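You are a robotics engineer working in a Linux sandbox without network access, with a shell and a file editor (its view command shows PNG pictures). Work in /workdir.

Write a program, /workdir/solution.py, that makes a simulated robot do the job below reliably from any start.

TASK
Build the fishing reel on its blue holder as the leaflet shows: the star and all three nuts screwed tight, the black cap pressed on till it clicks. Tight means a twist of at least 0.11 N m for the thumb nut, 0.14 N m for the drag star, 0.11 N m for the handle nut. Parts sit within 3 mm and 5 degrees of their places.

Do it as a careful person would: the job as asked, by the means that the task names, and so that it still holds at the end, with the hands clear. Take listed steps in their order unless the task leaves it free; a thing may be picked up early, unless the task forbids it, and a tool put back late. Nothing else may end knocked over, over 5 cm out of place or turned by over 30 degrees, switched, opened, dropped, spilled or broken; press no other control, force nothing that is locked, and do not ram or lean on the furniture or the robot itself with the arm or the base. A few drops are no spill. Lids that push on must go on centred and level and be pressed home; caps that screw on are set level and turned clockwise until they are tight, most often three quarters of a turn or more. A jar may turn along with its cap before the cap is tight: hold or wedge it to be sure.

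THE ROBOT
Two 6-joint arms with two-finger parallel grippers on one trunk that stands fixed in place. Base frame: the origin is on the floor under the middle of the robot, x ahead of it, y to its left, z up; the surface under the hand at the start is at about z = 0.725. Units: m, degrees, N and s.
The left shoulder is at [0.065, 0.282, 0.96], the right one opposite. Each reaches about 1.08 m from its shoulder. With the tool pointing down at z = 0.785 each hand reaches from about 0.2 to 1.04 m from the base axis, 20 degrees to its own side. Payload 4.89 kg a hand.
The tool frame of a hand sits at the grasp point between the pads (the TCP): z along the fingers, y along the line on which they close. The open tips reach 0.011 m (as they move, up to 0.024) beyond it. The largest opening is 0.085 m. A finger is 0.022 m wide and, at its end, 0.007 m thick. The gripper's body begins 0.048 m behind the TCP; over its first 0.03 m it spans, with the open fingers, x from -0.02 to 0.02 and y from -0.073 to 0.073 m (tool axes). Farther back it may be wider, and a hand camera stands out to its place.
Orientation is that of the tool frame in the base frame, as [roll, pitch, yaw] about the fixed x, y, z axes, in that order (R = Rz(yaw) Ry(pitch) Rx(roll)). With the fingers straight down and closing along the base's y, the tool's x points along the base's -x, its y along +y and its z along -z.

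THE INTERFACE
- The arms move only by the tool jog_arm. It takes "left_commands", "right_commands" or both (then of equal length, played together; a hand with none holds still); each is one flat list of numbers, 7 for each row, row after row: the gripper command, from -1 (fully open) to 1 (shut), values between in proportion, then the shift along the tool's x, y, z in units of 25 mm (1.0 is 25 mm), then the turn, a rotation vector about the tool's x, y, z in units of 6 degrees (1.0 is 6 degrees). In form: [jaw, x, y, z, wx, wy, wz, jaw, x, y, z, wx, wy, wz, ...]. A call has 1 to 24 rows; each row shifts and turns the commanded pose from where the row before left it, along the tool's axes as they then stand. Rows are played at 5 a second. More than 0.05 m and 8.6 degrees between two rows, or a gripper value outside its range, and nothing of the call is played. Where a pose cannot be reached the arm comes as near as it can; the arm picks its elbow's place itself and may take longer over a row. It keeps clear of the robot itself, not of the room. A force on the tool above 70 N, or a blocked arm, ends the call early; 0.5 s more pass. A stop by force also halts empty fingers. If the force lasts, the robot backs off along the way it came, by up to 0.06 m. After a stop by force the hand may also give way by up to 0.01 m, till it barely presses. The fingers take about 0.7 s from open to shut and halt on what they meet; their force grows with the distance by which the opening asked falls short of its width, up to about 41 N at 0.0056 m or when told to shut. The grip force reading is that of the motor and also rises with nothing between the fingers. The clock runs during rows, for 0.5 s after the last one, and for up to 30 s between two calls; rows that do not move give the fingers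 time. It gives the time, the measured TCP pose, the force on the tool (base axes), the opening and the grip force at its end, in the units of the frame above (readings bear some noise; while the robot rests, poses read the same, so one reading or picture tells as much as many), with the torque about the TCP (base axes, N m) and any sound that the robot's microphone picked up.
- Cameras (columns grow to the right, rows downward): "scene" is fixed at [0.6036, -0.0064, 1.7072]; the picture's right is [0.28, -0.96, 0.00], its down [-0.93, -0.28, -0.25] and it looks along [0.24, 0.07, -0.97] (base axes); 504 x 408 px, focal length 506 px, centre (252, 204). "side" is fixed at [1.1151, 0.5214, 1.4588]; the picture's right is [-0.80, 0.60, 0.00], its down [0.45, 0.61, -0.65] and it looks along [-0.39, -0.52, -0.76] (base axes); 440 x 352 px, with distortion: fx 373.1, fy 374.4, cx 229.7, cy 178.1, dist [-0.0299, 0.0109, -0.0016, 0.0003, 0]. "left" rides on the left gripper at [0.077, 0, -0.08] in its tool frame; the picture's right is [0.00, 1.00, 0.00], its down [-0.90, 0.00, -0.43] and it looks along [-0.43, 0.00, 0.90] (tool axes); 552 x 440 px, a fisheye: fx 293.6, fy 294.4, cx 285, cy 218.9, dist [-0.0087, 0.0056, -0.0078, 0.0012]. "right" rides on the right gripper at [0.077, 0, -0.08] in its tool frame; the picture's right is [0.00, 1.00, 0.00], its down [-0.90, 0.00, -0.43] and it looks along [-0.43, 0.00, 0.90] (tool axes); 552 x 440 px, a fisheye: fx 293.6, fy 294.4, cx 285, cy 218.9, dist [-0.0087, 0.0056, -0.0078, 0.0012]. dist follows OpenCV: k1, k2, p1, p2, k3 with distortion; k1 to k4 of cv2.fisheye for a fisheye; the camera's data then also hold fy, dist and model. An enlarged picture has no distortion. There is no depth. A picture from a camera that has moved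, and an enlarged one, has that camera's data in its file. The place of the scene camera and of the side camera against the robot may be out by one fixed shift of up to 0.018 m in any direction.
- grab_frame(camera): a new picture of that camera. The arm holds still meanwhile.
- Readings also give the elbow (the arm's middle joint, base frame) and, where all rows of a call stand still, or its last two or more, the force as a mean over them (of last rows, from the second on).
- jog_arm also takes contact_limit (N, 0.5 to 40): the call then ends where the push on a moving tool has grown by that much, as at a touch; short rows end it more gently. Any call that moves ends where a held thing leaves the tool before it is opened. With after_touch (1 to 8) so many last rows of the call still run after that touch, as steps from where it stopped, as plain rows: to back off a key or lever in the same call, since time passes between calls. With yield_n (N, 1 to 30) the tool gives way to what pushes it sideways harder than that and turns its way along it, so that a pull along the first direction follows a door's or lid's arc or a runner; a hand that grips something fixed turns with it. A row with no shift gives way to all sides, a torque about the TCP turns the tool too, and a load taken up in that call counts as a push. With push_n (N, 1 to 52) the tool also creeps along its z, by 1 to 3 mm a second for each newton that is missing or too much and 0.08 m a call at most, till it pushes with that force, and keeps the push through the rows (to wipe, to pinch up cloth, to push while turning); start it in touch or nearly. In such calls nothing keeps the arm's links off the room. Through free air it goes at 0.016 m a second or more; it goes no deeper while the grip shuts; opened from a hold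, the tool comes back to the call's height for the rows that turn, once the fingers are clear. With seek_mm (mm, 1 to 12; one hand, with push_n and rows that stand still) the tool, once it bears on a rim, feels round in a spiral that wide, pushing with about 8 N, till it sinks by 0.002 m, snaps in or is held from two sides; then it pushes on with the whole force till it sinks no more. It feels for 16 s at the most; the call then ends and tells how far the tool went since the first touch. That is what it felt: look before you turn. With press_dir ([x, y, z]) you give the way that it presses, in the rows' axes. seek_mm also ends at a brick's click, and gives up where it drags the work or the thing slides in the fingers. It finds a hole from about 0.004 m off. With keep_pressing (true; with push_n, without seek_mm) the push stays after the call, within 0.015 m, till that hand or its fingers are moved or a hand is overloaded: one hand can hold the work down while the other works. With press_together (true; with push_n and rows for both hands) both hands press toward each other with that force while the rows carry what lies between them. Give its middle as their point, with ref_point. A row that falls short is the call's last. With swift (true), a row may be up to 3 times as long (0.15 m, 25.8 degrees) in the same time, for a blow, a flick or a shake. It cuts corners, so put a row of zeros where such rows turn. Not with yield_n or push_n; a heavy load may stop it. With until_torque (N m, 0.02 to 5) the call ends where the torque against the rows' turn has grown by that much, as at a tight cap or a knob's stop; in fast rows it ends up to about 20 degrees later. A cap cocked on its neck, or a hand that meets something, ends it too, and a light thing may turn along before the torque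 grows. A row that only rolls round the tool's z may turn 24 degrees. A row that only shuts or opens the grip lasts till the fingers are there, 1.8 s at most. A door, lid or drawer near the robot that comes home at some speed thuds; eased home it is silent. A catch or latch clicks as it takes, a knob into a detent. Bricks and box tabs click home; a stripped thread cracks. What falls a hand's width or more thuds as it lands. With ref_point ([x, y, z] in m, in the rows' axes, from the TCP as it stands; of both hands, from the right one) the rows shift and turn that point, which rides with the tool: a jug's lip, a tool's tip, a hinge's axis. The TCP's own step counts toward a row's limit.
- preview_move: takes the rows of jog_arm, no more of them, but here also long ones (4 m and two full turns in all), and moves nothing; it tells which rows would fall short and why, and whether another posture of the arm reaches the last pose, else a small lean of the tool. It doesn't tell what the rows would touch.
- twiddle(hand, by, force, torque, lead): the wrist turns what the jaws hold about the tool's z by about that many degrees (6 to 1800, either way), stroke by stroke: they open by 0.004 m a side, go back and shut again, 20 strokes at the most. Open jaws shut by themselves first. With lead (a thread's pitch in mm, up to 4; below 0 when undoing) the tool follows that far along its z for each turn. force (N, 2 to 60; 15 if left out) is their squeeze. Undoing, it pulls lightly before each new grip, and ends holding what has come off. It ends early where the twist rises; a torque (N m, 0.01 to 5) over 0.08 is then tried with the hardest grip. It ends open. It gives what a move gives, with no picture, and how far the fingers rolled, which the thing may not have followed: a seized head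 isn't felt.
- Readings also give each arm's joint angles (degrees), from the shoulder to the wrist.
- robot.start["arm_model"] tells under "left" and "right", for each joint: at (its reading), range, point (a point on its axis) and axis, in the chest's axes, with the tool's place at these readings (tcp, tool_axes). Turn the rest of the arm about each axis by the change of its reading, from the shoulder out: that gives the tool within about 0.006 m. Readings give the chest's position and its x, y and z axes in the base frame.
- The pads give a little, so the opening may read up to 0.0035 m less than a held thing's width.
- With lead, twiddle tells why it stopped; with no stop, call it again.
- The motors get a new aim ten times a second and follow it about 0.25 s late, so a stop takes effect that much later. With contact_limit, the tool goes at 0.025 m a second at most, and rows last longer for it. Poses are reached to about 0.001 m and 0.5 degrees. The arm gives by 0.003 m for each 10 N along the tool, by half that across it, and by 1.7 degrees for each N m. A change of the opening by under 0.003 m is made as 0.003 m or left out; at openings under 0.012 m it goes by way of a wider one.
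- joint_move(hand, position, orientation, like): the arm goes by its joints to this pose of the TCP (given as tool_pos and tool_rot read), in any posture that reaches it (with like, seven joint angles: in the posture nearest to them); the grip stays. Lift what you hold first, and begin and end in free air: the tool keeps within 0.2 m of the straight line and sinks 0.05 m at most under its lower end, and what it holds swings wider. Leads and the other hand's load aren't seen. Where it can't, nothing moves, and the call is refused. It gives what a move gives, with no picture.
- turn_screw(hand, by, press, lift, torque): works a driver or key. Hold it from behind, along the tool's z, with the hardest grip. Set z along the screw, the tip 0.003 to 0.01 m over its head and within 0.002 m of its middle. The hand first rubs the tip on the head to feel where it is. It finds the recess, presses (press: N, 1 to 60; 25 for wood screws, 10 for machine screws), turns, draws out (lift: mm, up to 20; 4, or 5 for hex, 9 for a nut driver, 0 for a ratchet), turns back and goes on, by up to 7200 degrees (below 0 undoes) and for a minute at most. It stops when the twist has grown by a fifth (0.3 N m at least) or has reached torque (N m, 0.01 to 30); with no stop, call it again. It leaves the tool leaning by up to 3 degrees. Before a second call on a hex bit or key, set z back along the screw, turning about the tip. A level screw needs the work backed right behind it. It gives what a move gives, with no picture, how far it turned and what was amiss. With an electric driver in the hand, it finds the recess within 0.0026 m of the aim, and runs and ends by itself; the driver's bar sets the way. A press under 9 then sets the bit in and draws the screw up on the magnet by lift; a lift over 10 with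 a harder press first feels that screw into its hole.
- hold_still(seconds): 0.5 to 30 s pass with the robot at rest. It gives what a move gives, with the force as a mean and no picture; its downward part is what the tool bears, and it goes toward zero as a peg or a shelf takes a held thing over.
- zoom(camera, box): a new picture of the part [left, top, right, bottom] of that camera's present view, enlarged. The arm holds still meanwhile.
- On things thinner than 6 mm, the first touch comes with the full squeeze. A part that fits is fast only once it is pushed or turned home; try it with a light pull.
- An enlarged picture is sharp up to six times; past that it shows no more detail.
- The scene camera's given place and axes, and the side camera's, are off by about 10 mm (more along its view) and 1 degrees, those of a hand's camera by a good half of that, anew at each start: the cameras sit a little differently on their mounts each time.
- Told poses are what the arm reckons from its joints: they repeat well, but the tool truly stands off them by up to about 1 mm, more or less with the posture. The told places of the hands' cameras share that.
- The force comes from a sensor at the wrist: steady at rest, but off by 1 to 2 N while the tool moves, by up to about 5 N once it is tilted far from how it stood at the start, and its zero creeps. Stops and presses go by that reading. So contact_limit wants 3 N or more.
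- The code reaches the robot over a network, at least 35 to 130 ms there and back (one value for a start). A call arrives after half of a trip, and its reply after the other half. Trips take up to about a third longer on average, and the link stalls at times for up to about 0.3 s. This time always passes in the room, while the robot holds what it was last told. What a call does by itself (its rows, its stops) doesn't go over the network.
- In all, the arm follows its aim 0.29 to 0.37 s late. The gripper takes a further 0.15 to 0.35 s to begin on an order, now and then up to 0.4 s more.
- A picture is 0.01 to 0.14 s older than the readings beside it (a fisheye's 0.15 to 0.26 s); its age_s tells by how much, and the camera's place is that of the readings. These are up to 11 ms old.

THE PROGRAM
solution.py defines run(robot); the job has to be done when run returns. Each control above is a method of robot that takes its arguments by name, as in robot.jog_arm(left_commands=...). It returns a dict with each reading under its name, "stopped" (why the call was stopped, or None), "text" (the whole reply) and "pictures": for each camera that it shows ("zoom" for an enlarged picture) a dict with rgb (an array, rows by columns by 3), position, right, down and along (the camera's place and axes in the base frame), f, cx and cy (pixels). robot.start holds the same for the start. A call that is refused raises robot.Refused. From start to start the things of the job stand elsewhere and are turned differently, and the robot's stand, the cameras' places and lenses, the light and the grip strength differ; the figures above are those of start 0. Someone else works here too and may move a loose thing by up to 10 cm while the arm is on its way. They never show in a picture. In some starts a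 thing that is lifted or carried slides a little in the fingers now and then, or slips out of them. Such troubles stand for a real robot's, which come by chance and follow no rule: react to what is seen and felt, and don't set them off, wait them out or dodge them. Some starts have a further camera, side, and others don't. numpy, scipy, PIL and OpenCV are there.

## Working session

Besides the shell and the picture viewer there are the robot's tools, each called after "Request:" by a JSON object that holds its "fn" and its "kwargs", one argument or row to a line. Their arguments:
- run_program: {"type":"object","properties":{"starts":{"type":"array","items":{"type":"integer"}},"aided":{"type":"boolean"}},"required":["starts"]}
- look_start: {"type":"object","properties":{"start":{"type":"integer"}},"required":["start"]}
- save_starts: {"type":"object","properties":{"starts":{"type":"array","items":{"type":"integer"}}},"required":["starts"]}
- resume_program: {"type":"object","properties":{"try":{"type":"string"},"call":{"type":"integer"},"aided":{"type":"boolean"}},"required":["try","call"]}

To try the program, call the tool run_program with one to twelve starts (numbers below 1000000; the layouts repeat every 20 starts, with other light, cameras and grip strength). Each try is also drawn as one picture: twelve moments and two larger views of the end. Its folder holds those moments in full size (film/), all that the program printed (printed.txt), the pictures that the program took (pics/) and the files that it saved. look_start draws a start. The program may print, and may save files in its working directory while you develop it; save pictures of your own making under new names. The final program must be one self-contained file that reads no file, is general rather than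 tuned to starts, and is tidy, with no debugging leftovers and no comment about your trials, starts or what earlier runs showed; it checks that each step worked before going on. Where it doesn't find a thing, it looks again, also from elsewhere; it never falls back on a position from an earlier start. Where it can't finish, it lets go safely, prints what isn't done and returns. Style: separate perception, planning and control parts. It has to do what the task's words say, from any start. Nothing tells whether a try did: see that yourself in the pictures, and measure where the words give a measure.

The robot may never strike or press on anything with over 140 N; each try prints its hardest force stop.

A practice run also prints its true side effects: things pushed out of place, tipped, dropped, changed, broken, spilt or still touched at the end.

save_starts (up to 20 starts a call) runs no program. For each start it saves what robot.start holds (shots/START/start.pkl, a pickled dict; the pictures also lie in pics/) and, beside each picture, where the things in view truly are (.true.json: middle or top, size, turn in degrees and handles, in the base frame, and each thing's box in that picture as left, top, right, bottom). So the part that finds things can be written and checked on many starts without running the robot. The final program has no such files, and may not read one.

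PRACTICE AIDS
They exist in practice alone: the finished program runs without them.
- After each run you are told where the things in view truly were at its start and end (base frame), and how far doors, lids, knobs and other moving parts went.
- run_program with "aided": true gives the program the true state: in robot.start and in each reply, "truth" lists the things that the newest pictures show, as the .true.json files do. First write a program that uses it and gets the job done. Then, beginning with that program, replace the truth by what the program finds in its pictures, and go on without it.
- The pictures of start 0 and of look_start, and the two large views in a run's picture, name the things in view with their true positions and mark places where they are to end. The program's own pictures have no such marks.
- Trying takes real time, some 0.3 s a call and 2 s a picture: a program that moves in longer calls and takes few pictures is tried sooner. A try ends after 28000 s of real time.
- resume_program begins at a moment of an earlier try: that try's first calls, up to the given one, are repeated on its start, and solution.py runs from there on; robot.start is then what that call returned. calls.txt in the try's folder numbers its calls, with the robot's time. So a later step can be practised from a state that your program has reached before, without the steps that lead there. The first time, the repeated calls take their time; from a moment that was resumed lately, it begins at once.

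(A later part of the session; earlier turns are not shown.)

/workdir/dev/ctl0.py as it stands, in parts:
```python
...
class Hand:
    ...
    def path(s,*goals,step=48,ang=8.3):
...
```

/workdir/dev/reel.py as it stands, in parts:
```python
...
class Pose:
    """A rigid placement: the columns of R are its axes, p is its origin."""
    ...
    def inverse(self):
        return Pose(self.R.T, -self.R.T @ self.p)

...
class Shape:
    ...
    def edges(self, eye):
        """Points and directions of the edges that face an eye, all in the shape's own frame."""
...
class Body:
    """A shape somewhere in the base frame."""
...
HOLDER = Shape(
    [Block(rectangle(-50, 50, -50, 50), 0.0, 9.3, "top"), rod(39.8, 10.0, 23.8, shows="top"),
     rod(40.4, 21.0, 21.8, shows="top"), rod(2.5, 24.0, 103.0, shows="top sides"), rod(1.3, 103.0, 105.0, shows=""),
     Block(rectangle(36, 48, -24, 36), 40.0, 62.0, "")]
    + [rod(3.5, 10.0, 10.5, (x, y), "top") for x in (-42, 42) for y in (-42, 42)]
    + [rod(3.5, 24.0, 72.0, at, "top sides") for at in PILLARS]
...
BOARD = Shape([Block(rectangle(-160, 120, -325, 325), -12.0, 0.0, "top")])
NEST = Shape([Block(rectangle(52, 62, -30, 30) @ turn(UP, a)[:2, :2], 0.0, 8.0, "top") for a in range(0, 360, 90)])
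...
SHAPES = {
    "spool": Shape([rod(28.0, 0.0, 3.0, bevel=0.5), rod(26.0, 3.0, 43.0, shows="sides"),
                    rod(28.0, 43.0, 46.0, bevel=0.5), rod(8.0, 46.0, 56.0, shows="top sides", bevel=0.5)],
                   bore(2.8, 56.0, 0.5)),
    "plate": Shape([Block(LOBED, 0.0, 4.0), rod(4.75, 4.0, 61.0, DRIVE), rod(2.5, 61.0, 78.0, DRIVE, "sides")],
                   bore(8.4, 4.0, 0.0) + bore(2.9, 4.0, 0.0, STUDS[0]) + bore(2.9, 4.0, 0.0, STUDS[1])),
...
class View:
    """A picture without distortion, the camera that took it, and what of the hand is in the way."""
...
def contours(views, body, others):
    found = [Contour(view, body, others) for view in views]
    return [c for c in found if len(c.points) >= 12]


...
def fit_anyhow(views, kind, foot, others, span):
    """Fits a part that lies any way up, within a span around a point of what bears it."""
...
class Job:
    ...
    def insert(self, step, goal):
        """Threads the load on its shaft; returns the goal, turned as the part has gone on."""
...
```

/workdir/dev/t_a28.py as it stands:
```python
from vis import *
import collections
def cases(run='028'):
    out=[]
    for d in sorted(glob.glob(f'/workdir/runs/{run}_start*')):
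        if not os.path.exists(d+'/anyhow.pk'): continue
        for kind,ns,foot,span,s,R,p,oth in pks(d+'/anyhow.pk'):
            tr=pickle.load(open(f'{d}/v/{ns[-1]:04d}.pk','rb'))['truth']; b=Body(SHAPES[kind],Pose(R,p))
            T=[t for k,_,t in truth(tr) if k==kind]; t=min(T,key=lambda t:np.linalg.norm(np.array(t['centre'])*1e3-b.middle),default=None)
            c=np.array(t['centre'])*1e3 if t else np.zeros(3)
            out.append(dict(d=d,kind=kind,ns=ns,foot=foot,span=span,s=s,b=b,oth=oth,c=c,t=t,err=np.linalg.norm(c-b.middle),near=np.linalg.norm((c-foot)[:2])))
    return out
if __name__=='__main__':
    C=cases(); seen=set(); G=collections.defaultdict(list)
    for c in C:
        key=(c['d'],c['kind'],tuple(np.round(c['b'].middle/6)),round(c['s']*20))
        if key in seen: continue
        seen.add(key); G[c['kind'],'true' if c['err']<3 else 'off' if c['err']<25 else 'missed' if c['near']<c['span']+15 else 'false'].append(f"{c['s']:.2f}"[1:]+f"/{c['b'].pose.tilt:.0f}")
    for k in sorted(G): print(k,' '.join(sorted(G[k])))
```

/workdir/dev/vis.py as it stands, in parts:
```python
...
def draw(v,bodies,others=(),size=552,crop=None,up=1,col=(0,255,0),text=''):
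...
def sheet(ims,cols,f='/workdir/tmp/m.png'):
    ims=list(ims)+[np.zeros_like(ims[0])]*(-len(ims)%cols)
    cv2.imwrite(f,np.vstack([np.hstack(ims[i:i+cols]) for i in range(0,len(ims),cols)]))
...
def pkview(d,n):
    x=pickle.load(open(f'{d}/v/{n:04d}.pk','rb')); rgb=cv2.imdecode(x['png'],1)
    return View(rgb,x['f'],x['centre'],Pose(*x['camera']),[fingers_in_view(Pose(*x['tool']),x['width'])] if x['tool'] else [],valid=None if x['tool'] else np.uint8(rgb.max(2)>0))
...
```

```bash
cd /workdir/dev; grep -a "anyhow\|Step \|set_down\|RESULT" ../runs/031_start257/printed.txt | tail -6 | cut -c1-135| sed 's/ views\[[0-9, ]*\]//; s/ cpu.*//'; cat > /tmp/v31.py <<'EOF'
import sys; sys.path.insert(0,'/workdir/dev')
from t_a28 import *
ALL={**SHAPES,'holder':HOLDER,'nest':NEST,'board':BOARD}
ims=[]
for c in cases('031'):
    if c['d'].endswith('257') and c['ns'][-1] in (70,120,349,409):
        oth=[Body(ALL[k],Pose(R,p)) for k,R,p in c['oth']]
        for n in c['ns']: ims.append(draw(pkview(c['d'],n),[c['b']],oth,size=300,crop=(c['b'].middle,55),text=f"{n} s{c['s']:.2f} t{c['b'].pose.tilt:.0f} true {c['t'] and c['t']['tilt']}"))
sheet(ims,4)
EOF
python3 /tmp/v31.py
```

```text
[333 t716 925s] set_down cap right lean 35>30 tilt 89>24 at [ 783. -241.  742.]
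[349 t737 969s] anyhow cap s=0.59 foot [ 780. -240.  737.] at [ 785. -242.  743.] tilt 180
[363 t779 1018s] set_down cap right lean 54>36 tilt 180>90 at [ 747. -306.  749.]
[379 t802 1069s] anyhow cap s=0.59 foot [ 741. -305.  737.] at [ 741. -305.  748.] tilt 90
[393 t834 1102s] set_down cap right lean 42>36 tilt 90>12 at [ 734. -305.  739.]
[409 t856 1157s] anyhow cap s=0.56 foot [ 735. -305.  737.] at [ 733. -305.  744.] tilt 180
```

View /workdir/tmp/m.png

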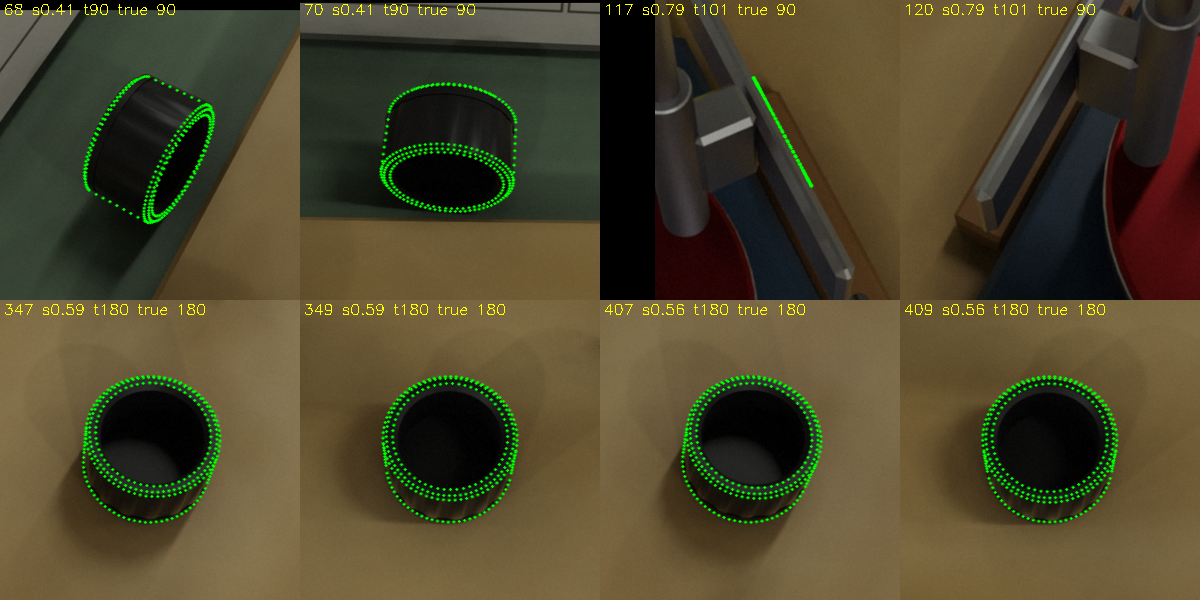

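```bash
cd /workdir/dev; cat > t_dark.py <<'EOF'
from t_a28 import *
import multiprocessing as mp
cv2.setNumThreads(1)
ALL={**SHAPES,'holder':HOLDER,'nest':NEST,'board':BOARD}
def bright(v,knee):
    if not knee: return v
    x=np.arange(256.0); lut=np.cumsum(np.clip(knee/(x+6),1,4))
    w=View(np.float32(lut)[v.rgb],v.f,v.centre,v.camera,v.hand); return w
C=[c for c in cases('031') if c['d'].endswith('257') and c['ns'][-1] in (70,105,319,379,349,77,283,251)]+[c for c in cases('031') if c['d'][-3:] in('297','337') and c['ns'][-1]<80]
def one(a):
    c=C[a]; oth=[Body(ALL[k],Pose(R,p)) for k,R,p in c['oth']]; out=f"{c['d'][-3:]} n{c['ns'][-1]} err{c['err']:.0f} old {c['s']:.2f} z{c['b'].pose.R[:,2].round(1)}"
    for knee in (50,90):
        views=[bright(pkview(c['d'],n),knee) for n in c['ns']]
        s,b=fit_anyhow(views,c['kind'],c['foot'],oth,c['span']); out+=f" | k{knee} {s:.2f} z{b.pose.R[:,2].round(1)} e{np.linalg.norm(b.middle-c['c']):.0f}"
    return out
if __name__=='__main__':
    with mp.Pool(2) as P:
        for l in P.imap(one,range(len(C))): print(l,flush=True)
EOF
time python3 t_dark.py; cat > /tmp/share.py <<'EOF'
import sys; sys.path.insert(0,'/workdir/dev')
from t_a28 import *
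ALL={**SHAPES,'holder':HOLDER,'nest':NEST,'board':BOARD}
G=collections.defaultdict(list)
for run in ('028','029','031'):
  for c in cases(run):
    if c['s']<0.38 or c['t'] is None: continue
    oth=[Body(ALL[k],Pose(R,p)) for k,R,p in c['oth']]; views=[pkview(c['d'],n) for n in c['ns']]
    n=sum(len(x.points) for x in contours(views,c['b'],oth)); 
    m=sum(len(c['b'].shape.edges(c['b'].pose.inverse()(v.camera.p))[0]) for v in views)
    if c['err']<3 or c['s']>0.5: G[c['kind'],c['err']<3].append((round(n/m,2),round(c['s'],2)))
for k in sorted(G): v=sorted(set(G[k])); print(k,len(v),' '.join(f'{a}/{b}' for a,b in v[:(5 if k[1] else 14)]))
EOF
time python3 /tmp/share.py
```

```text
257 n70 err2 old 0.41 z[ 1.  -0.1 -0. ] | k50 0.56 z[ 1.  -0.1  0. ] e2 | k90 0.62 z[ 1.  -0.1  0. ] e2
257 n77 err537 old 0.33 z[-0.   0.9 -0.4] | k50 0.33 z[-0.   0.9 -0.4] e537 | k90 0.36 z[0. 1. 0.] e533
257 n105 err1 old 0.47 z[ 1.  -0.1 -0. ] | k50 0.63 z[ 1.  -0.1 -0. ] e1 | k90 0.69 z[ 1.  -0.1 -0. ] e1
257 n251 err240 old 0.38 z[-0.7 -0.7 -0.1] | k50 0.43 z[1.  0.1 0.2] e269 | k90 0.41 z[ 0.7 -0.7  0. ] e277
257 n283 err407 old 0.44 z[-1. -0.  0.] | k50 0.45 z[-1. -0.  0.] e407 | k90 0.44 z[-1. -0.  0.] e407
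257 n319 err1 old 0.54 z[-1.   0.1  0. ] | k50 0.62 z[-1.  0.  0.] e1 | k90 0.68 z[ 1.  -0.1  0. ] e0
257 n349 err2 old 0.59 z[-0. -0. -1.] | k50 0.64 z[ 0. -0. -1.] e2 | k90 0.72 z[ 0. -0. -1.] e2
257 n379 err1 old 0.59 z[ 1.  -0.2 -0. ] | k50 0.64 z[ 1.  -0.2 -0. ] e1 | k90 0.73 z[ 1.  -0.2 -0. ] e1
297 n70 err1 old 0.55 z[ 1.  -0.1 -0. ] | k50 0.59 z[ 1.  -0.1  0. ] e1 | k90 0.66 z[ 1.  -0.1  0. ] e1
337 n76 err2 old 0.56 z[ 1.  -0.1 -0. ] | k50 0.60 z[ 1.  -0.1 -0. ] e2 | k90 0.68 z[ 1.  -0.1  0. ] e2
('cap', np.False_) 5 0.19/0.57 0.21/0.77 0.22/0.78 0.23/0.69 0.26/0.79
('cap', np.True_) 33 0.71/0.41 0.71/0.47 0.71/0.48 0.71/0.49 0.71/0.51
('carbon washer', np.True_) 1 1.0/0.76
('cover', np.True_) 13 0.74/0.83 0.77/0.65 0.77/0.82 0.82/0.76 0.82/0.78
('crank', np.False_) 1 0.84/0.5
('crank', np.True_) 47 0.74/0.69 0.74/0.71 0.74/0.72 0.74/0.73 0.74/0.74
('pinion', np.True_) 1 0.84/0.66
('plate', np.False_) 15 0.36/0.57 0.85/0.53 0.85/0.55 0.87/0.53 0.89/0.53 0.9/0.53 0.93/0.51 0.95/0.55 0.95/0.7 0.95/0.77 0.97/0.52 0.97/0.53 0.97/0.56 0.97/0.58
('plate', np.True_) 44 0.84/0.69 0.86/0.76 0.87/0.66 0.87/0.72 0.87/0.78
('sleeve', np.False_) 3 0.25/0.55 0.43/0.53 0.66/0.53
('sleeve', np.True_) 10 0.73/0.8 0.76/0.74 0.76/0.75 0.76/0.81 0.77/0.75
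('spool', np.True_) 13 0.67/0.65 0.67/0.68 0.67/0.69 0.67/0.7 0.67/0.72
('star', np.True_) 6 0.64/0.73 0.7/0.69 0.7/0.7 0.7/0.72 0.7/0.74
('steel washer', np.False_) 12 0.14/0.59 0.48/0.66 0.48/0.72 0.69/0.53 0.69/0.54 0.73/0.66 0.75/0.58 0.77/0.53 0.77/0.58 0.78/0.57 0.78/0.61 0.78/0.62
('thumb nut', np.True_) 4 0.61/0.73 0.8/0.77 0.81/0.73 0.83/0.68
real	2m37.409s
user	4m16.779s
sys	0m2.944s

real	0m9.578s
user	0m7.925s
sys	0m0.439s
```

```bash
cd /workdir/dev; cat > /tmp/v31.py <<'EOF'
import sys; sys.path.insert(0,'/workdir/dev')
from t_a28 import *
ALL={**SHAPES,'holder':HOLDER,'nest':NEST,'board':BOARD}
ims=[]
for c in cases('031'):
    if c['d'].endswith('257') and c['ns'][-1] in (319,379):
        oth=[Body(ALL[k],Pose(R,p)) for k,R,p in c['oth']]
        for n in c['ns']:
            v=pkview(c['d'],n); v.rgb=np.uint8(255*(v.rgb/255)**0.55)
            ims.append(draw(v,[c['b']],oth,size=300,crop=(c['b'].middle,45),text=f"{n} s{c['s']:.2f}"))
sheet(ims,4)
EOF
python3 /tmp/v31.py; grep -a "track cap\|set_down\|take" ../runs/031_start257/log.txt | tail -9 | cut -c1-150
```

```text
     track cap views[367] s=0.63 at [ 747.4  -307.05  761.01] yaw 78.6 tilt 90.0 moved [0.13 0.03 0.03] 0.1 cpu 0.1 ERR [ 5.4  -2.05 13.01] 90.6
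     track cap views[383, 386] s=0.60 at [ 733.52 -303.15  748.82] yaw 77.8 tilt 90.3 moved [-0.51  0.4   0.38] 0.5 cpu 0.2 ERR [-7.48  1.85 12.82] 90
     track cap views[393] s=0.54 at [ 733.21 -303.21  748.82] yaw 77.4 tilt 90.3 moved [-0.31 -0.07 -0.  ] 0.5 cpu 0.1 ERR [-7.79  1.79 12.82] 90.4
## take cap right lean 48 cost 1.8 grasp err [0.09 0.23 0.2 ] 0.5
## set_down cap right lean 42>36 tilt 90>12 at [ 734. -305.  739.]
     track cap views[397] s=0.65 at [ 733.24 -304.98  751.6 ] yaw 80.0 tilt 11.9 moved [-0.   -0.02  0.08] 0.0 cpu 0.1 ERR [-1.76  0.02  1.6 ] 95.0
     track cap views[413, 416] s=0.53 at [ 733.76 -304.91  749.85] yaw -6.0 tilt 179.8 moved [ 0.73  0.06 -0.69] 0.4 cpu 0.3 ERR [-0.24  0.09 12.85] 9
    self.take(hand, part, carry)
  File "solution.py", line 2058, in take
```

View /workdir/tmp/m.png

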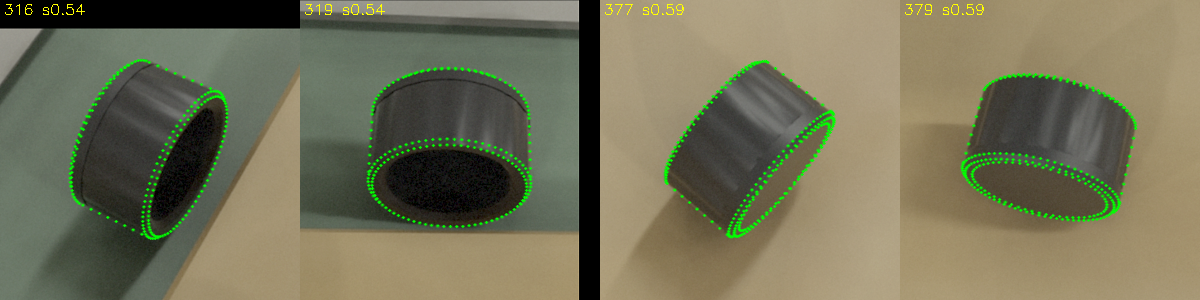

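```bash
cd /workdir; cmp solution.py dev/solution_030.py && echo same; ls; ls dev | head -100; cat src/37_anyhow.py
```

```text
same
__pycache__
dev
pics
runs
shots
solution.py
src
src_bak_ctx10
src_bak_ctx12
src_bak_ctx13
src_bak_ctx4
src_bak_ctx5
src_bak_ctx6
src_bak_ctx9
start0
tmp
__pycache__
build.sh
cal1.py
ctl0.py
dims.py
drops.py
e1.py
ed.py
exp1.py
exp10.py
exp11.py
exp12.py
exp13.py
exp2.py
exp3.py
exp4.py
exp5.py
exp6.py
exp7.py
exp8.py
exp9.py
explib.py
fit2.py
fitshape.py
harness.py
mkdev.py
mont.py
peaks.py
reel.py
replay.py
solution_023.py
solution_025.py
solution_030.py
st1.py
strokes.py
strokes.sh
t_a28.py
t_a28b.py
t_any.py
t_dark.py
t_f28.py
t_f28b.py
t_fake.py
t_plan.py
t_ps.py
t_ps2.py
t_r2.py
t_r3.py
t_r4.py
t_r5.py
t_right.py
t_right2.py
t_sleeve.py
t_spot.py
t_stray.py
t_survey.py
t_sv.py
t_sv2.py
t_sv3.py
t_tz.py
tri0.py
v1.py
vis.py


@lru_cache(maxsize=None)
def ways_to_lie(kind):
    """The poses in which a part rests on a level top, each at one heading."""
    shape, level = SHAPES[kind], Relief(np.zeros((1, 1)))
    rolls = np.arange(0, PERIODS.get(kind, 1), 45.0)
    tipped = [turn((1, 0, 0), 178.0)] + [turn((1, 0, 0), 88.0) @ turn(UP, roll) for roll in rolls]
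    over, *lying = (dropped(Body(shape, Pose(R)), level).pose for R in tipped)
    lowest = min(pose(shape.centre)[2] for pose in lying)
    lying = [pose for pose in lying if pose(shape.centre)[2] < lowest + 0.5]
    return [Pose(), *lying] if kind in REVERSIBLE else [Pose(), *lying, over]


def at_all_headings(kind, poses):
    """Poses of a part, each turned about the upright in small steps."""
    step = np.clip(220 / SHAPES[kind].radius, 5.0, 15.0)
    return [placed(yaw=yaw) @ pose for pose in poses
            for yaw in np.arange(0, PERIODS.get(kind, 1) if abs(pose.R[2, 2]) > 0.998 else 360, step)]


def all_ways_up(kind):
    """Orientations of a part, so that any other is near to one of them."""
    twists = np.arange(0, PERIODS.get(kind, 1), max(15, PERIODS.get(kind, 1) / 12))
    return [Pose(Rotation.from_euler("ZYZ", (heading, tilt, twist), degrees=True).as_matrix())
            for tilt in range(0, 91 if kind in REVERSIBLE else 181, 18)
            for heading in np.arange(0, 360, 360 / max(1, round(20 * np.sin(np.radians(tilt))))) for twist in twists]


def turned_by(kind, a, b):
    """The angle between two poses of a part, as far as it can be seen."""
    return angle_between(a, b) if kind in PERIODS else (a.inverse() @ b).tilt


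def narrow_down(views, kind, bodies, others, spans, step):
    """The few likeliest of many guesses, moved in ever finer steps; those that may not rise stay level."""
    for count, angle in ((20, 9.0), (12, 4.5), (8, 0.0)):
        kept, fits = [], [search(views, body, [], spans, step, lenient=True) for body in bodies]
        for _, body in sorted(fits, key=lambda fit: -fit[0]):
            if (len(kept) < count and all(turned_by(kind, body.pose, other.pose) > 11 for other in kept)
                    and body.share_inside(others, step) < 0.05):
                kept.append(body)
        bodies = kept + [nudged(body, np.r_[0, 0, 0, sign * angle * axis])
                         for body in kept for axis in (body.pose.R.T if spans[2] else [UP]) for sign in (1, -1)]
        step = max(step / 2, 0.6)
        spans = 2.1 * step * np.sign(spans)
    return kept


def fit_anyhow(views, kind, foot, others, span):
    """Fits a part that lies any way up, within a span around a point of what bears it."""
    shape = SHAPES[kind]
    step = shape.radius / 9 + 0.2

    def guesses(poses, rise):
        bodies = (Body(shape, pose.shifted(foot - (*pose(shape.centre)[:2], pose(shape.corners)[:, 2].min())))
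                  for pose in poses)
        return narrow_down(views, kind, bodies, others, (span, span, rise), step)

    def judged(body, doubt, bonus=0.0):
        for slack in (0.7 + shape.radius / 15, 0.9):
            support, body = refine(views, body, others, doubt, slack=slack)
        support *= body.share_inside(others, 1.5) < 0.05
        return (support + bonus - 0.3) * sum(len(c.points) for c in contours(views, body, others)), support, body

    def best(fits):
        return max(fits, key=lambda fit: fit[0], default=(-np.inf, 0.0, Body(shape, placed(*foot))))

    def polished(fit):
        rolls = np.arange(30, PERIODS.get(kind, 0), 30)
        fit = best([fit] + [judged(fit[2].at(fit[2].pose @ placed(yaw=roll)), LEANING) for roll in rolls])
        for size in (1.0, 0.5, 1.0):
            moves = size * np.kron(np.diag([min(step, 4.0), 20.0]), fit[2].pose.R.T)
            fit = best([fit] + [judged(nudged(fit[2], by), LEANING) for by in np.r_[moves, -moves]])
        return fit

    leaning = best(judged(body, LEANING) for body in guesses(all_ways_up(kind), 5.1 * step))
    lying = [search(views, body, others, (1.0, 1.0, 1.5), 0.5, lenient=True)[1]
             for body in guesses(at_all_headings(kind, ways_to_lie(kind)), 0.0)]
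    resting = best(judged(body, (3, 3, 0.8, 0.4, 0.4, 8), 0.05) for body in lying)
    return best([polished(leaning), polished(resting)])[1:]
```

```bash
cd /workdir; cat src/70_job.py; cat dev/t_dark.py
```

```text
# ----------------------------------------------------------------------------
# The job
# ----------------------------------------------------------------------------

AHEAD = np.array([800.0, 0.0, BOARD_Z])     # the middle of the area in which the holder is looked for
ATTEMPTS = 9
SURE = 0.45          # the share of a part's edges that must be seen to believe a fit
FOUND = {**dict.fromkeys(SHAPES, 0.54), "plate": 0.59, "crank": 0.38}     # the same in a search
# How far a part may be from where it is expected: along x, y and z, and about them.
GRIPPED = (0.8, 0.8, 0.15, 0.3, 0.3, 2.0)
CARRIED = (0.3, 0.3, 0.3, 0.3, 0.3, 1.0)
ON_SHAFT = (0.5, 0.5, 2.0, 0.3, 0.3, 10.0)


@dataclass
class Load:
    """A part in a hand: the tool's pose in the part's frame, the hand's way out, and where the part came from."""
    hand: Hand
    part: Part
    grasp: Pose
    lead: np.ndarray
    origin: Pose

    def follow(self):
        self.part.body = self.part.body.at(self.hand.pose @ self.grasp.inverse())

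    def skin(self):
        return np.r_[self.hand.skin(), self.grasp.inverse()(self.part.body.shape.skin)]


def distinct(places):
    """Leaves out those of some circles that an earlier one covers."""
    earlier = []
    for foot, span in places:
        if all(np.linalg.norm(foot - other) + span > reach + 8 for other, reach in earlier):
            earlier.append((foot, span))
            yield foot, span


class Job:
    """Leads the hands through the leaflet.  `load` is the part in a hand, and `sought` the one last gone for."""

    def __init__(self, robot):
        self.hands = {side: Hand(robot, side) for side in SIDES}
        self.overhead = Overhead(robot)
        self.bench = Bench(placed(*AHEAD))
        self.load, self.sought = None, self.bench.holder

    # -- getting about

    def go(self, hand, goal):
        relief = self.bench.relief()
        hand.travel(cleared(hand.side, goal, hand.skin(), relief), hand.skin(), relief)

    def park(self, *but):
        """Takes the hands out of the way, the lower one first."""
        for hand in sorted(self.hands.values(), key=lambda hand: hand.pose.p[2]):
            home = Pose(tool_axes(0, 0), (430.0, 430.0 * SIDES[hand.side], 1000.0))
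            if hand.side not in but and np.linalg.norm(hand.pose.p - home.p) > 10:
                self.go(hand, home)

    def call(self, side, opening):
        """Gets one hand ready, with the other out of the way."""
        self.park(side)
        self.hands[side].open(opening)
        return self.hands[side]

    def let_go(self, hand):
        load, self.load = self.load, None
        hand.open()
        if load and load.hand is hand:
            hand.move(pulled_in(hand.side, hand.aim @ Pose(p=load.lead)), 10.0)
        self.rise(hand)

    def rise(self, hand):
        hand.move(cleared(hand.side, hand.aim.raised(10), hand.skin(), self.bench.relief()), 25.0)

    # -- finding things

    def calibrate(self, hand):
        """Finds how the hand's camera sits on its mount, and with it the holder's place."""
        holder, sightings = self.bench.holder.body, []
        guess = holder.pose
        for pose in calibration_poses(hand.side, holder.middle):
            self.go(hand, pose)
            view = hand.look(holder.at(guess).corners, (45.0, 18.0, 12.0)[min(len(sightings), 2)])
            support, seen = fit_holder(view, guess if sightings else find_holder(view, guess.p, 130.0))
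            if support > SURE:
                sightings.append((view.camera @ hand.mount.inverse(), view.camera.inverse() @ seen))
                hand.mount, guess, miss = fit_mount(sightings, holder)
        if len(sightings) < 4 or miss > 0.5:
            raise Trouble(f"the {hand.side} camera could not be set by the holder")
        return guess

    def scan(self):
        """A sharp view of the board and the table around it."""
        self.park()
        centre = self.bench.board.pose.p[:2]
        return self.overhead.scan(centre - (215, 440), centre + (200, 440))

    def overlook(self, point, radius):
        """A hand's view of the table around a point."""
        side, tool = plan_overlook(point, 330.0, self.bench.relief())
        hand = self.call(side, 85.0)
        self.go(hand, tool)
        return hand.look(point + at_height(circle(radius), 0.0), 0.0)

    def places_of_holder(self):
        """Where the holder seems to be: as the view from above has it, then as the hands' do."""
        self.park()
        yield find_holder(self.overhead.glance(), AHEAD, 400.0)
        for cell in AHEAD + np.outer((0, 1, -1), (0.0, 200.0, 0.0)):
            yield find_holder(self.overlook(cell, 200.0), cell, 180.0)

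    def measure_holder(self):
        """The holder's pose, as the cameras of both hands have it."""
        for rough in self.places_of_holder():
            self.bench = Bench(rough)
            with suppress(Trouble):
                left, right = [self.calibrate(self.call(side, 85.0)) for side in SIDES]
                return left.toward(right, 0.5)
        raise Trouble("the holder is not to be found")

    def prepare(self):
        """Finds the holder, sets the three cameras by it, and finds the parts."""
        holder = self.measure_holder()
        self.bench = Bench(placed(*holder.p[:2], BOARD_Z, holder.yaw))
        view = self.scan()
        _, camera = fit_camera(view, self.bench.board)
        self.overhead.camera = camera @ view.camera.inverse() @ self.overhead.camera
        view.camera = camera
        self.bench.survey(view)
        if self.bench.missing():
            self.search(LEAFLET[0], holder.p)

    def look_twice(self, hand, tool, part, margin):
        """Two views of a part from around a tool pose."""
        views, bench = [], self.bench
        others = [] if part is bench.holder else bench.bodies(part)
        points = np.concatenate([p.body.corners for p in bench.reel]) if part is bench.holder else part.body.corners
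        for pose in viewpoints(hand.side, tool, hand.mount, hand.skin(), part.body, others, bench.relief()):
            self.go(hand, pose)
            views.append(hand.look(points, margin))
        return views

    def sight(self, hand, step, tool):
        """Measures the reel from above the tool pose in which the hand is going to work on it."""
        views = self.look_twice(hand, tool.raised(step.entry - step.seat + 20), self.bench.holder, 4.0)
        if self.bench.measure_reel(views, step) < 0.3:
            raise Trouble("the holder is not where it was")

    def locate(self, hand, part, tool):
        """Measures a loose part from above the tool pose in which it is to be taken."""
        views = self.look_twice(hand, tool.raised(part.body.shape.height), part, 14.0)
        support, body = track(views, part.body, self.bench.bodies(part), RESTING, (8, 8, 13))
        if body.shape.height < THIN:
            body = body.at(body.pose.raised(max(0.0, -self.bench.ground.gap(body.corners))))
        part.body = body
        if support < SURE - 0.1 * (body.pose.tilt > FALLEN) or not self.bench.bears(part):
            raise Lost(f"the {part.kind} is not where it was")

    def glimpse(self, hand, part, doubt, spans):
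        """Measures a part that is right before the hand, as far as it is in sight; returns the support of the fit."""
        view = hand.look(part.body.corners, max(spans) + 2.0)
        support, body = track([view], part.body, self.bench.bodies(part), doubt, spans)
        within_reach = hand.held is None or body.corners[:, 2].max() > hand.pose(hand.skin())[:, 2].min()
        if support > SURE and within_reach:
            part.body = body
        return support

    def examine(self, part, foot, span):
        """Measures a part that may lie any way up around a point; tells whether it is there."""
        bench, shape = self.bench, part.body.shape
        side, tool = plan_overlook(foot + 0.6 * shape.radius * UP, 125 + 1.5 * (shape.radius + span), bench.relief())
        part.body = Body(shape, placed(*foot))
        views = self.look_twice(self.call(side, 85.0), tool, part, span + shape.radius / 2)
        support, part.body = fit_anyhow(views, part.kind, foot, bench.around(foot, part), span)
        failures = sum(np.linalg.norm(pose.p - part.body.middle) < shape.radius + 25 for pose in part.shunned)
        return bench.bears(part) and support - 0.04 * failures > FOUND[part.kind]

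    def on_its_shaft(self, part, step):
        """Looks whether a lost part has dropped on its own shaft."""
        bench, seat = self.bench, self.bench.seat(step)
        part.body = part.body.at(seat.raised(step.proud))
        side, tool = plan_overlook(seat.p, 170.0, bench.relief())
        views = self.look_twice(self.call(side, 85.0), tool, part, 30.0)
        support, part.body = track(views, part.body, bench.bodies(), ON_SHAFT, (2, 2, 45))
        return support > SURE + 0.1 and part.body.pose.p[2] > seat.p[2] - min(3.5, 0.67 * part.body.shape.height)

    def places_to_look(self, kind, survey, near):
        """Where a missing part may lie and how far from there: as the view from above has it, then as the hands' do."""
        bench, radius = self.bench, SHAPES[kind].radius
        changed, strange, reel = survey.changes(bench.backdrop), bench.unexplained(survey), bench.holder.body.pose
        for pixels in (changed & strange, strange, changed):
            yield from product(islice(bench.suspects(kind, survey, pixels), 2), [radius / 2 + 4])
            if pixels is strange and radius < 20:
                yield reel((74.0, 0.0, 0.0)), 25.0
        if radius < 20:
            yield np.array([*reel.p[:2], bench.relief().without_posts().under(reel((0.0, 25.0, 0.0)))]), 34.0
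        cells = bench.board.pose([(x, y, 0.0) for x in (-110, 70) for y in (-280, -90, 90, 280)])
        for cell in sorted(cells, key=lambda cell: np.linalg.norm(cell - near)):
            survey = Survey(self.overlook(cell, 130.0), bench.board)
            yield from product(islice(bench.suspects(kind, survey, bench.unexplained(survey)), 1), [radius / 2 + 4])

    def search(self, step, near):
        """Finds the part that is lost, and any other that is no longer where it was."""
        bench, survey = self.bench, Survey(self.scan(), self.bench.board)
        bench.loose = [part for part in bench.loose if part is not self.sought]
        bench.forget_strays(survey)
        at_reel = np.linalg.norm((near - bench.seat(step).p)[:2]) < 25
        for kind in bench.missing():
            part = Part(kind, Body(SHAPES[kind], Pose()), self.sought.shunned if kind == self.sought.kind else [])
            places = islice(distinct(self.places_to_look(kind, survey, near)), None if kind == step.kind else 4)
            if (at_reel and kind == step.kind and self.on_its_shaft(part, step)
                    or any(self.examine(part, foot, span) for foot, span in places)):
                bench.add(part)
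            at_reel = False

    # -- carrying a part

    def take(self, hand, part, carry):
        """Grips a part and measures how it lies in the fingers."""
        tool, origin = part.body.pose @ carry.grasp, part.body.pose
        above = tool @ Pose(p=carry.lead)
        start = cleared(hand.side, above, hand.skin(), self.bench.relief(), 5.0)
        self.go(hand, start.raised(6))
        hand.settle(start)
        way = line(hand.side, start, above, 5.0) + line(hand.side, above, tool, 5.0)
        part.shunned.append(tool)
        if hand.play(way, contact_limit=6.0) and hand.pose.p[2] > tool.p[2] + 1.5:
            raise Lost(f"the fingers met something beside the {part.kind}")
        hand.shut_on(carry.site.width)
        part.shunned.pop()
        self.glimpse(hand, part, GRIPPED, (4, 4, 0))
        self.load = Load(hand, part, part.body.pose.inverse() @ hand.pose, carry.lead, origin)

    def check_grasp(self, span=11.0):
        """Measures the part in the fingers anew, as it may have slid up or down."""
        load = self.load
        load.hand.rest()
        load.follow()
        self.glimpse(load.hand, load.part, CARRIED, (0.5, 0.5, span))
        load.grasp = load.part.body.pose.inverse() @ load.hand.pose

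    def lift(self):
        """Draws the load straight up off its peg or shaft; lets go of it if it is fast."""
        hand, part = self.load.hand, self.load.part
        height = max(18.0, 3.0 - self.bench.relief(part).gap(part.body.pose(part.body.shape.skin)))
        if hand.move(hand.aim.raised(height), 3.0, contact_limit=7.0):
            self.load.follow()
            self.let_go(hand)
            raise Trouble(f"the {part.kind} does not come free")

    def bring(self, goal):
        """Lifts the load and carries it to just above whatever stands at a goal."""
        hand, relief, skin = self.load.hand, self.bench.relief(self.load.part), self.load.skin()
        self.lift()
        hand.travel(cleared(hand.side, goal @ self.load.grasp, skin, relief, 12.0), skin, relief)
        self.check_grasp()

    def set_down(self, goal):
        """Puts the load on the board and lets go of it."""
        hand = self.load.hand
        self.bring(goal)
        tool = goal @ self.load.grasp
        hand.settle(tool.raised(max(6.0, self.load.part.body.pose.p[2] - goal.p[2] - 8)))
        hand.lower(tool.p[2] - 2.0, 5.0)
        self.load.follow()
        self.let_go(hand)

    def descend(self, step, goal):
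        """Lowers the load on its shaft as far as it goes; tells whether that is far enough."""
        hand, part = self.load.hand, self.load.part
        for _ in range(4):
            tool = goal @ self.load.grasp
            _, drop = fit_in(tool(skin_at(hand.held, True)), self.bench.relief(part), 0.0, step.drop)
            met = hand.lower(tool.p[2] + (drop or -1.5), 6.0)
            self.check_grasp()
            if part.body.pose.p[2] - goal.p[2] < max(drop, step.proud) + 2.0:
                return True
            if met and not hand.feel_round(part.body.pose.p, 7.0):
                break
        return False

    def insert(self, step, goal):
        """Threads the load on its shaft; returns the goal, turned as the part has gone on."""
        hand, part = self.load.hand, self.load.part
        for _ in range(3):
            self.bring(goal)
            if part.kind not in PERIODS or step.twist:
                goal = placed(*goal.p, part.body.pose.yaw)
            tool, entry = goal @ self.load.grasp, step.entry - step.seat + 2.5
            hand.settle(tool.raised(part.body.pose.p[2] - goal.p[2] - 8))
            if hand.pose.p[2] > tool.p[2] + entry + 10 and not hand.lower(tool.p[2] + entry + 8, 6.0):
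                hand.settle(tool.raised(entry))
            if self.descend(step, goal):
                return goal
        raise Trouble(f"the {part.kind} does not go down its shaft")

    # -- the steps

    def fetch(self, part, step, planner):
        """Measures a part and takes it as a planner has it; returns its goal, or None if it is in its place."""
        self.sought = part
        carry = planner(self.bench, part, step)
        if carry:
            hand = self.call(carry.side, carry.site.width + PLAY)
            if planner is plan_fitting:
                self.sight(hand, step, carry.goal @ carry.grasp)
            self.locate(hand, part, part.body.pose @ carry.grasp)
            if self.bench.in_place(part, step):
                return None
            carry = planner(self.bench, part, step, [hand.side])
            if not carry:
                raise Trouble(f"the {part.kind} lies otherwise than was thought")
            self.take(hand, part, carry)
            return carry.goal
        part.shunned.append(part.body.pose)
        raise Lost(f"the {part.kind} cannot be taken as it lies")

    def relay(self, part):
        """Moves a part to a better place on the board, or turns it over there."""
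        goal = self.fetch(part, next(step for step in LEAFLET if step.kind == part.kind), plan_relay)
        if goal:
            turned = max(self.load.origin.tilt, goal.tilt) > FALLEN or goal.tilt > 1
            self.set_down(goal)
            foot = np.array([*part.body.pose(part.body.shape.centre)[:2], BOARD_Z])
            if turned and not self.examine(part, foot, part.body.shape.radius / 2 + 6):
                raise Lost(f"the {part.kind} has not stayed where it was put")

    def place(self, step):
        """Takes a part of the step's kind to its place on the reel."""
        bench = self.bench
        part = min((part for part in bench.loose if part.kind == step.kind), default=None,
                   key=lambda part: np.linalg.norm(part.body.pose.p - bench.seat(step).p))
        if part is None:
            raise Lost(f"no {step.kind} is in sight")
        for _ in range(4):
            if bench.in_place(part, step) or plan_fitting(bench, part, step):
                break
            self.relay(part)
        goal = not bench.in_place(part, step) and self.fetch(part, step, plan_fitting)
        if goal:
            hand, goal = self.load.hand, self.insert(step, goal)
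            self.load, part.body = None, part.body.at(goal.raised(step.proud))
            hand.open()
            support = self.glimpse(hand, part, ON_SHAFT, (1, 1, 12))
            self.rise(hand)
            if support < SURE / 2:
                raise Lost(f"the {part.kind} is not to be seen on its shaft")
        if not bench.in_place(part, step):
            raise Trouble(f"the {part.kind} does not sit in its place")
        bench.loose.remove(part)
        bench.fitted.append(part)
        part.body = part.body.at(placed(*bench.seat(step).p, part.body.pose.yaw).raised(step.proud))

    def screw(self, step):
        """Spins the last part down its thread, stroke by stroke, and tightens it until it has twice borne its twist."""
        bench, part, site = self.bench, self.bench.fitted[-1], TURNING_SITES[step.kind]
        strokes = plan_strokes(site, bench.seat(step), bench.relief(part).without_margin())
        hand, pace = self.call(strokes.side, site.width + PLAY), min(20.0, 500 / site.width)
        self.sight(hand, step, strokes.next(part, bench.seat(step))[0])
        seat = bench.seat(step)
        tool, span = strokes.next(part, seat)
        self.go(hand, tool.raised(10))
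        snug, limit, tight = False, SNUG, 0     # a false alarm raises the limit for the next few strokes
        for _ in range(int(5000 / (strokes.span - 30 * (part.kind in PERIODS)))):
            hand.settle(tool)
            self.glimpse(hand, part, ON_SHAFT, (1, 1, 6))
            zero = hand.twist(seat.p)
            hand.grip(0.0)
            if hand.opening < 0.7 * site.width:
                bench.fitted.remove(part)
                raise Lost(f"the {part.kind} is not on its thread")
            hand.move(hand.aim.raised(-1.5))
            if snug:
                twist = hand.tighten(seat.p, 0.3 * pace, zero, 1.4 * step.twist)
                snug = twist > 0.7 * SNUG
                tight = (tight + (twist > step.twist)) * snug
                limit = limit if snug else min(limit + 0.05, 0.2)
            else:
                snug = hand.spin(seat.p, span, pace, limit)
                limit = max(limit - 0.01, SNUG)
            part.body = part.body.at(part.body.pose.swung(seat.p, hand.pose.yaw - tool.yaw))
            if tight == 2:
                break
            tool, span = strokes.next(part, seat)
            hand.swing(seat.p, swing_between(hand.side, hand.aim, tool), 23.0)
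        self.glimpse(hand, part, ON_SHAFT, (1, 1, 6))
        self.rise(hand)
        if tight < 2 or part.body.pose.p[2] > seat.p[2] + 2.5:
            raise Trouble(f"the {part.kind} is not tight on its seat")

    def press(self, step):
        """Presses the last part home with the finger tips."""
        bench, part = self.bench, self.bench.fitted[-1]
        side, tool = plan_touch(part.body.pose((0.0, 0.0, part.body.shape.height)), bench.relief(part))
        hand = self.call(side, 25.0)
        hand.grip(0.0)
        self.go(hand, tool.raised(12))
        hand.settle(tool.raised(5))
        if hand.lower(tool.p[2] - 8, 5.0):
            hand.press(step.push)
        self.rise(hand)
        if not any(hand.clicked for hand in self.hands.values()):
            raise Trouble(f"the {part.kind} has not clicked")
        part.body = part.body.at(placed(*bench.seat(step).p))

    def do(self, number, step):
        """Does what is left of a step; before the first, clears the parts that the reel would hem in."""
        for part in self.bench.loose if number == 0 else []:
            if hemmed_in(self.bench, part):
                self.relay(part)
        if len(self.bench.fitted) == number:
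            self.place(step)
        if step.twist:
            self.screw(step)
        if step.push:
            self.press(step)

    # -- coping with trouble

    def free_hands(self):
        """Puts back what is held, and takes the hands out of the way."""
        if self.load and self.load.hand.held:
            with suppress(Trouble):
                self.check_grasp(40.0)
                self.set_down(self.load.origin)
        for hand in self.hands.values():
            if hand.held or hand.pose.p[2] < 950:
                self.let_go(hand)
                hand.move(pulled_in(hand.side, hand.aim.raised(max(0.0, 870 - hand.aim.p[2]))))
        self.load = None
        self.park()

    def persist(self, number, step):
        """Tries a step until it has worked, putting back what is held and searching for what is lost in between."""
        trouble, in_vain = None, 0
        for hand in self.hands.values():
            hand.clicked = False
        for _ in range(ATTEMPTS):
            try:
                if trouble:
                    near = self.load.hand.pose.p if self.load else self.sought.body.pose.p
                    self.free_hands()
                    if isinstance(trouble, Lost):
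                        self.search(step, near)
                        in_vain += all(part.kind != step.kind for part in self.bench.loose)
                return self.do(number, step)
            except Trouble as error:
                trouble = error
                print(f"Step {number + 1}, {step.kind}: {trouble}")
                if in_vain == 2:
                    break
        raise trouble

    def build(self):
        done = 0
        try:
            self.prepare()
            for step in LEAFLET:
                self.persist(done, step)
                done += 1
        except Exception as trouble:     # whatever it was, the hands must still let go
            print(f"Stopped: {trouble}.  Not done: {', '.join(step.kind for step in LEAFLET[done:])}.")
        with suppress(Trouble):
            self.free_hands()


def run(robot):
    Job(robot).build()
from t_a28 import *
import multiprocessing as mp
cv2.setNumThreads(1)
ALL={**SHAPES,'holder':HOLDER,'nest':NEST,'board':BOARD}
def bright(v,knee):
    if not knee: return v
    x=np.arange(256.0); lut=np.cumsum(np.clip(knee/(x+6),1,4))
    w=View(np.float32(lut)[v.rgb],v.f,v.centre,v.camera,v.hand); return w
C=[c for c in cases('031') if c['d'].endswith('257') and c['ns'][-1] in (70,105,319,379,349,77,283,251)]+[c for c in cases('031') if c['d'][-3:] in('297','337') and c['ns'][-1]<80]
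def one(a):
    c=C[a]; oth=[Body(ALL[k],Pose(R,p)) for k,R,p in c['oth']]; out=f"{c['d'][-3:]} n{c['ns'][-1]} err{c['err']:.0f} old {c['s']:.2f} z{c['b'].pose.R[:,2].round(1)}"
    for knee in (50,90):
        views=[bright(pkview(c['d'],n),knee) for n in c['ns']]
        s,b=fit_anyhow(views,c['kind'],c['foot'],oth,c['span']); out+=f" | k{knee} {s:.2f} z{b.pose.R[:,2].round(1)} e{np.linalg.norm(b.middle-c['c']):.0f}"
    return out
if __name__=='__main__':
    with mp.Pool(2) as P:
        for l in P.imap(one,range(len(C))): print(l,flush=True)
```

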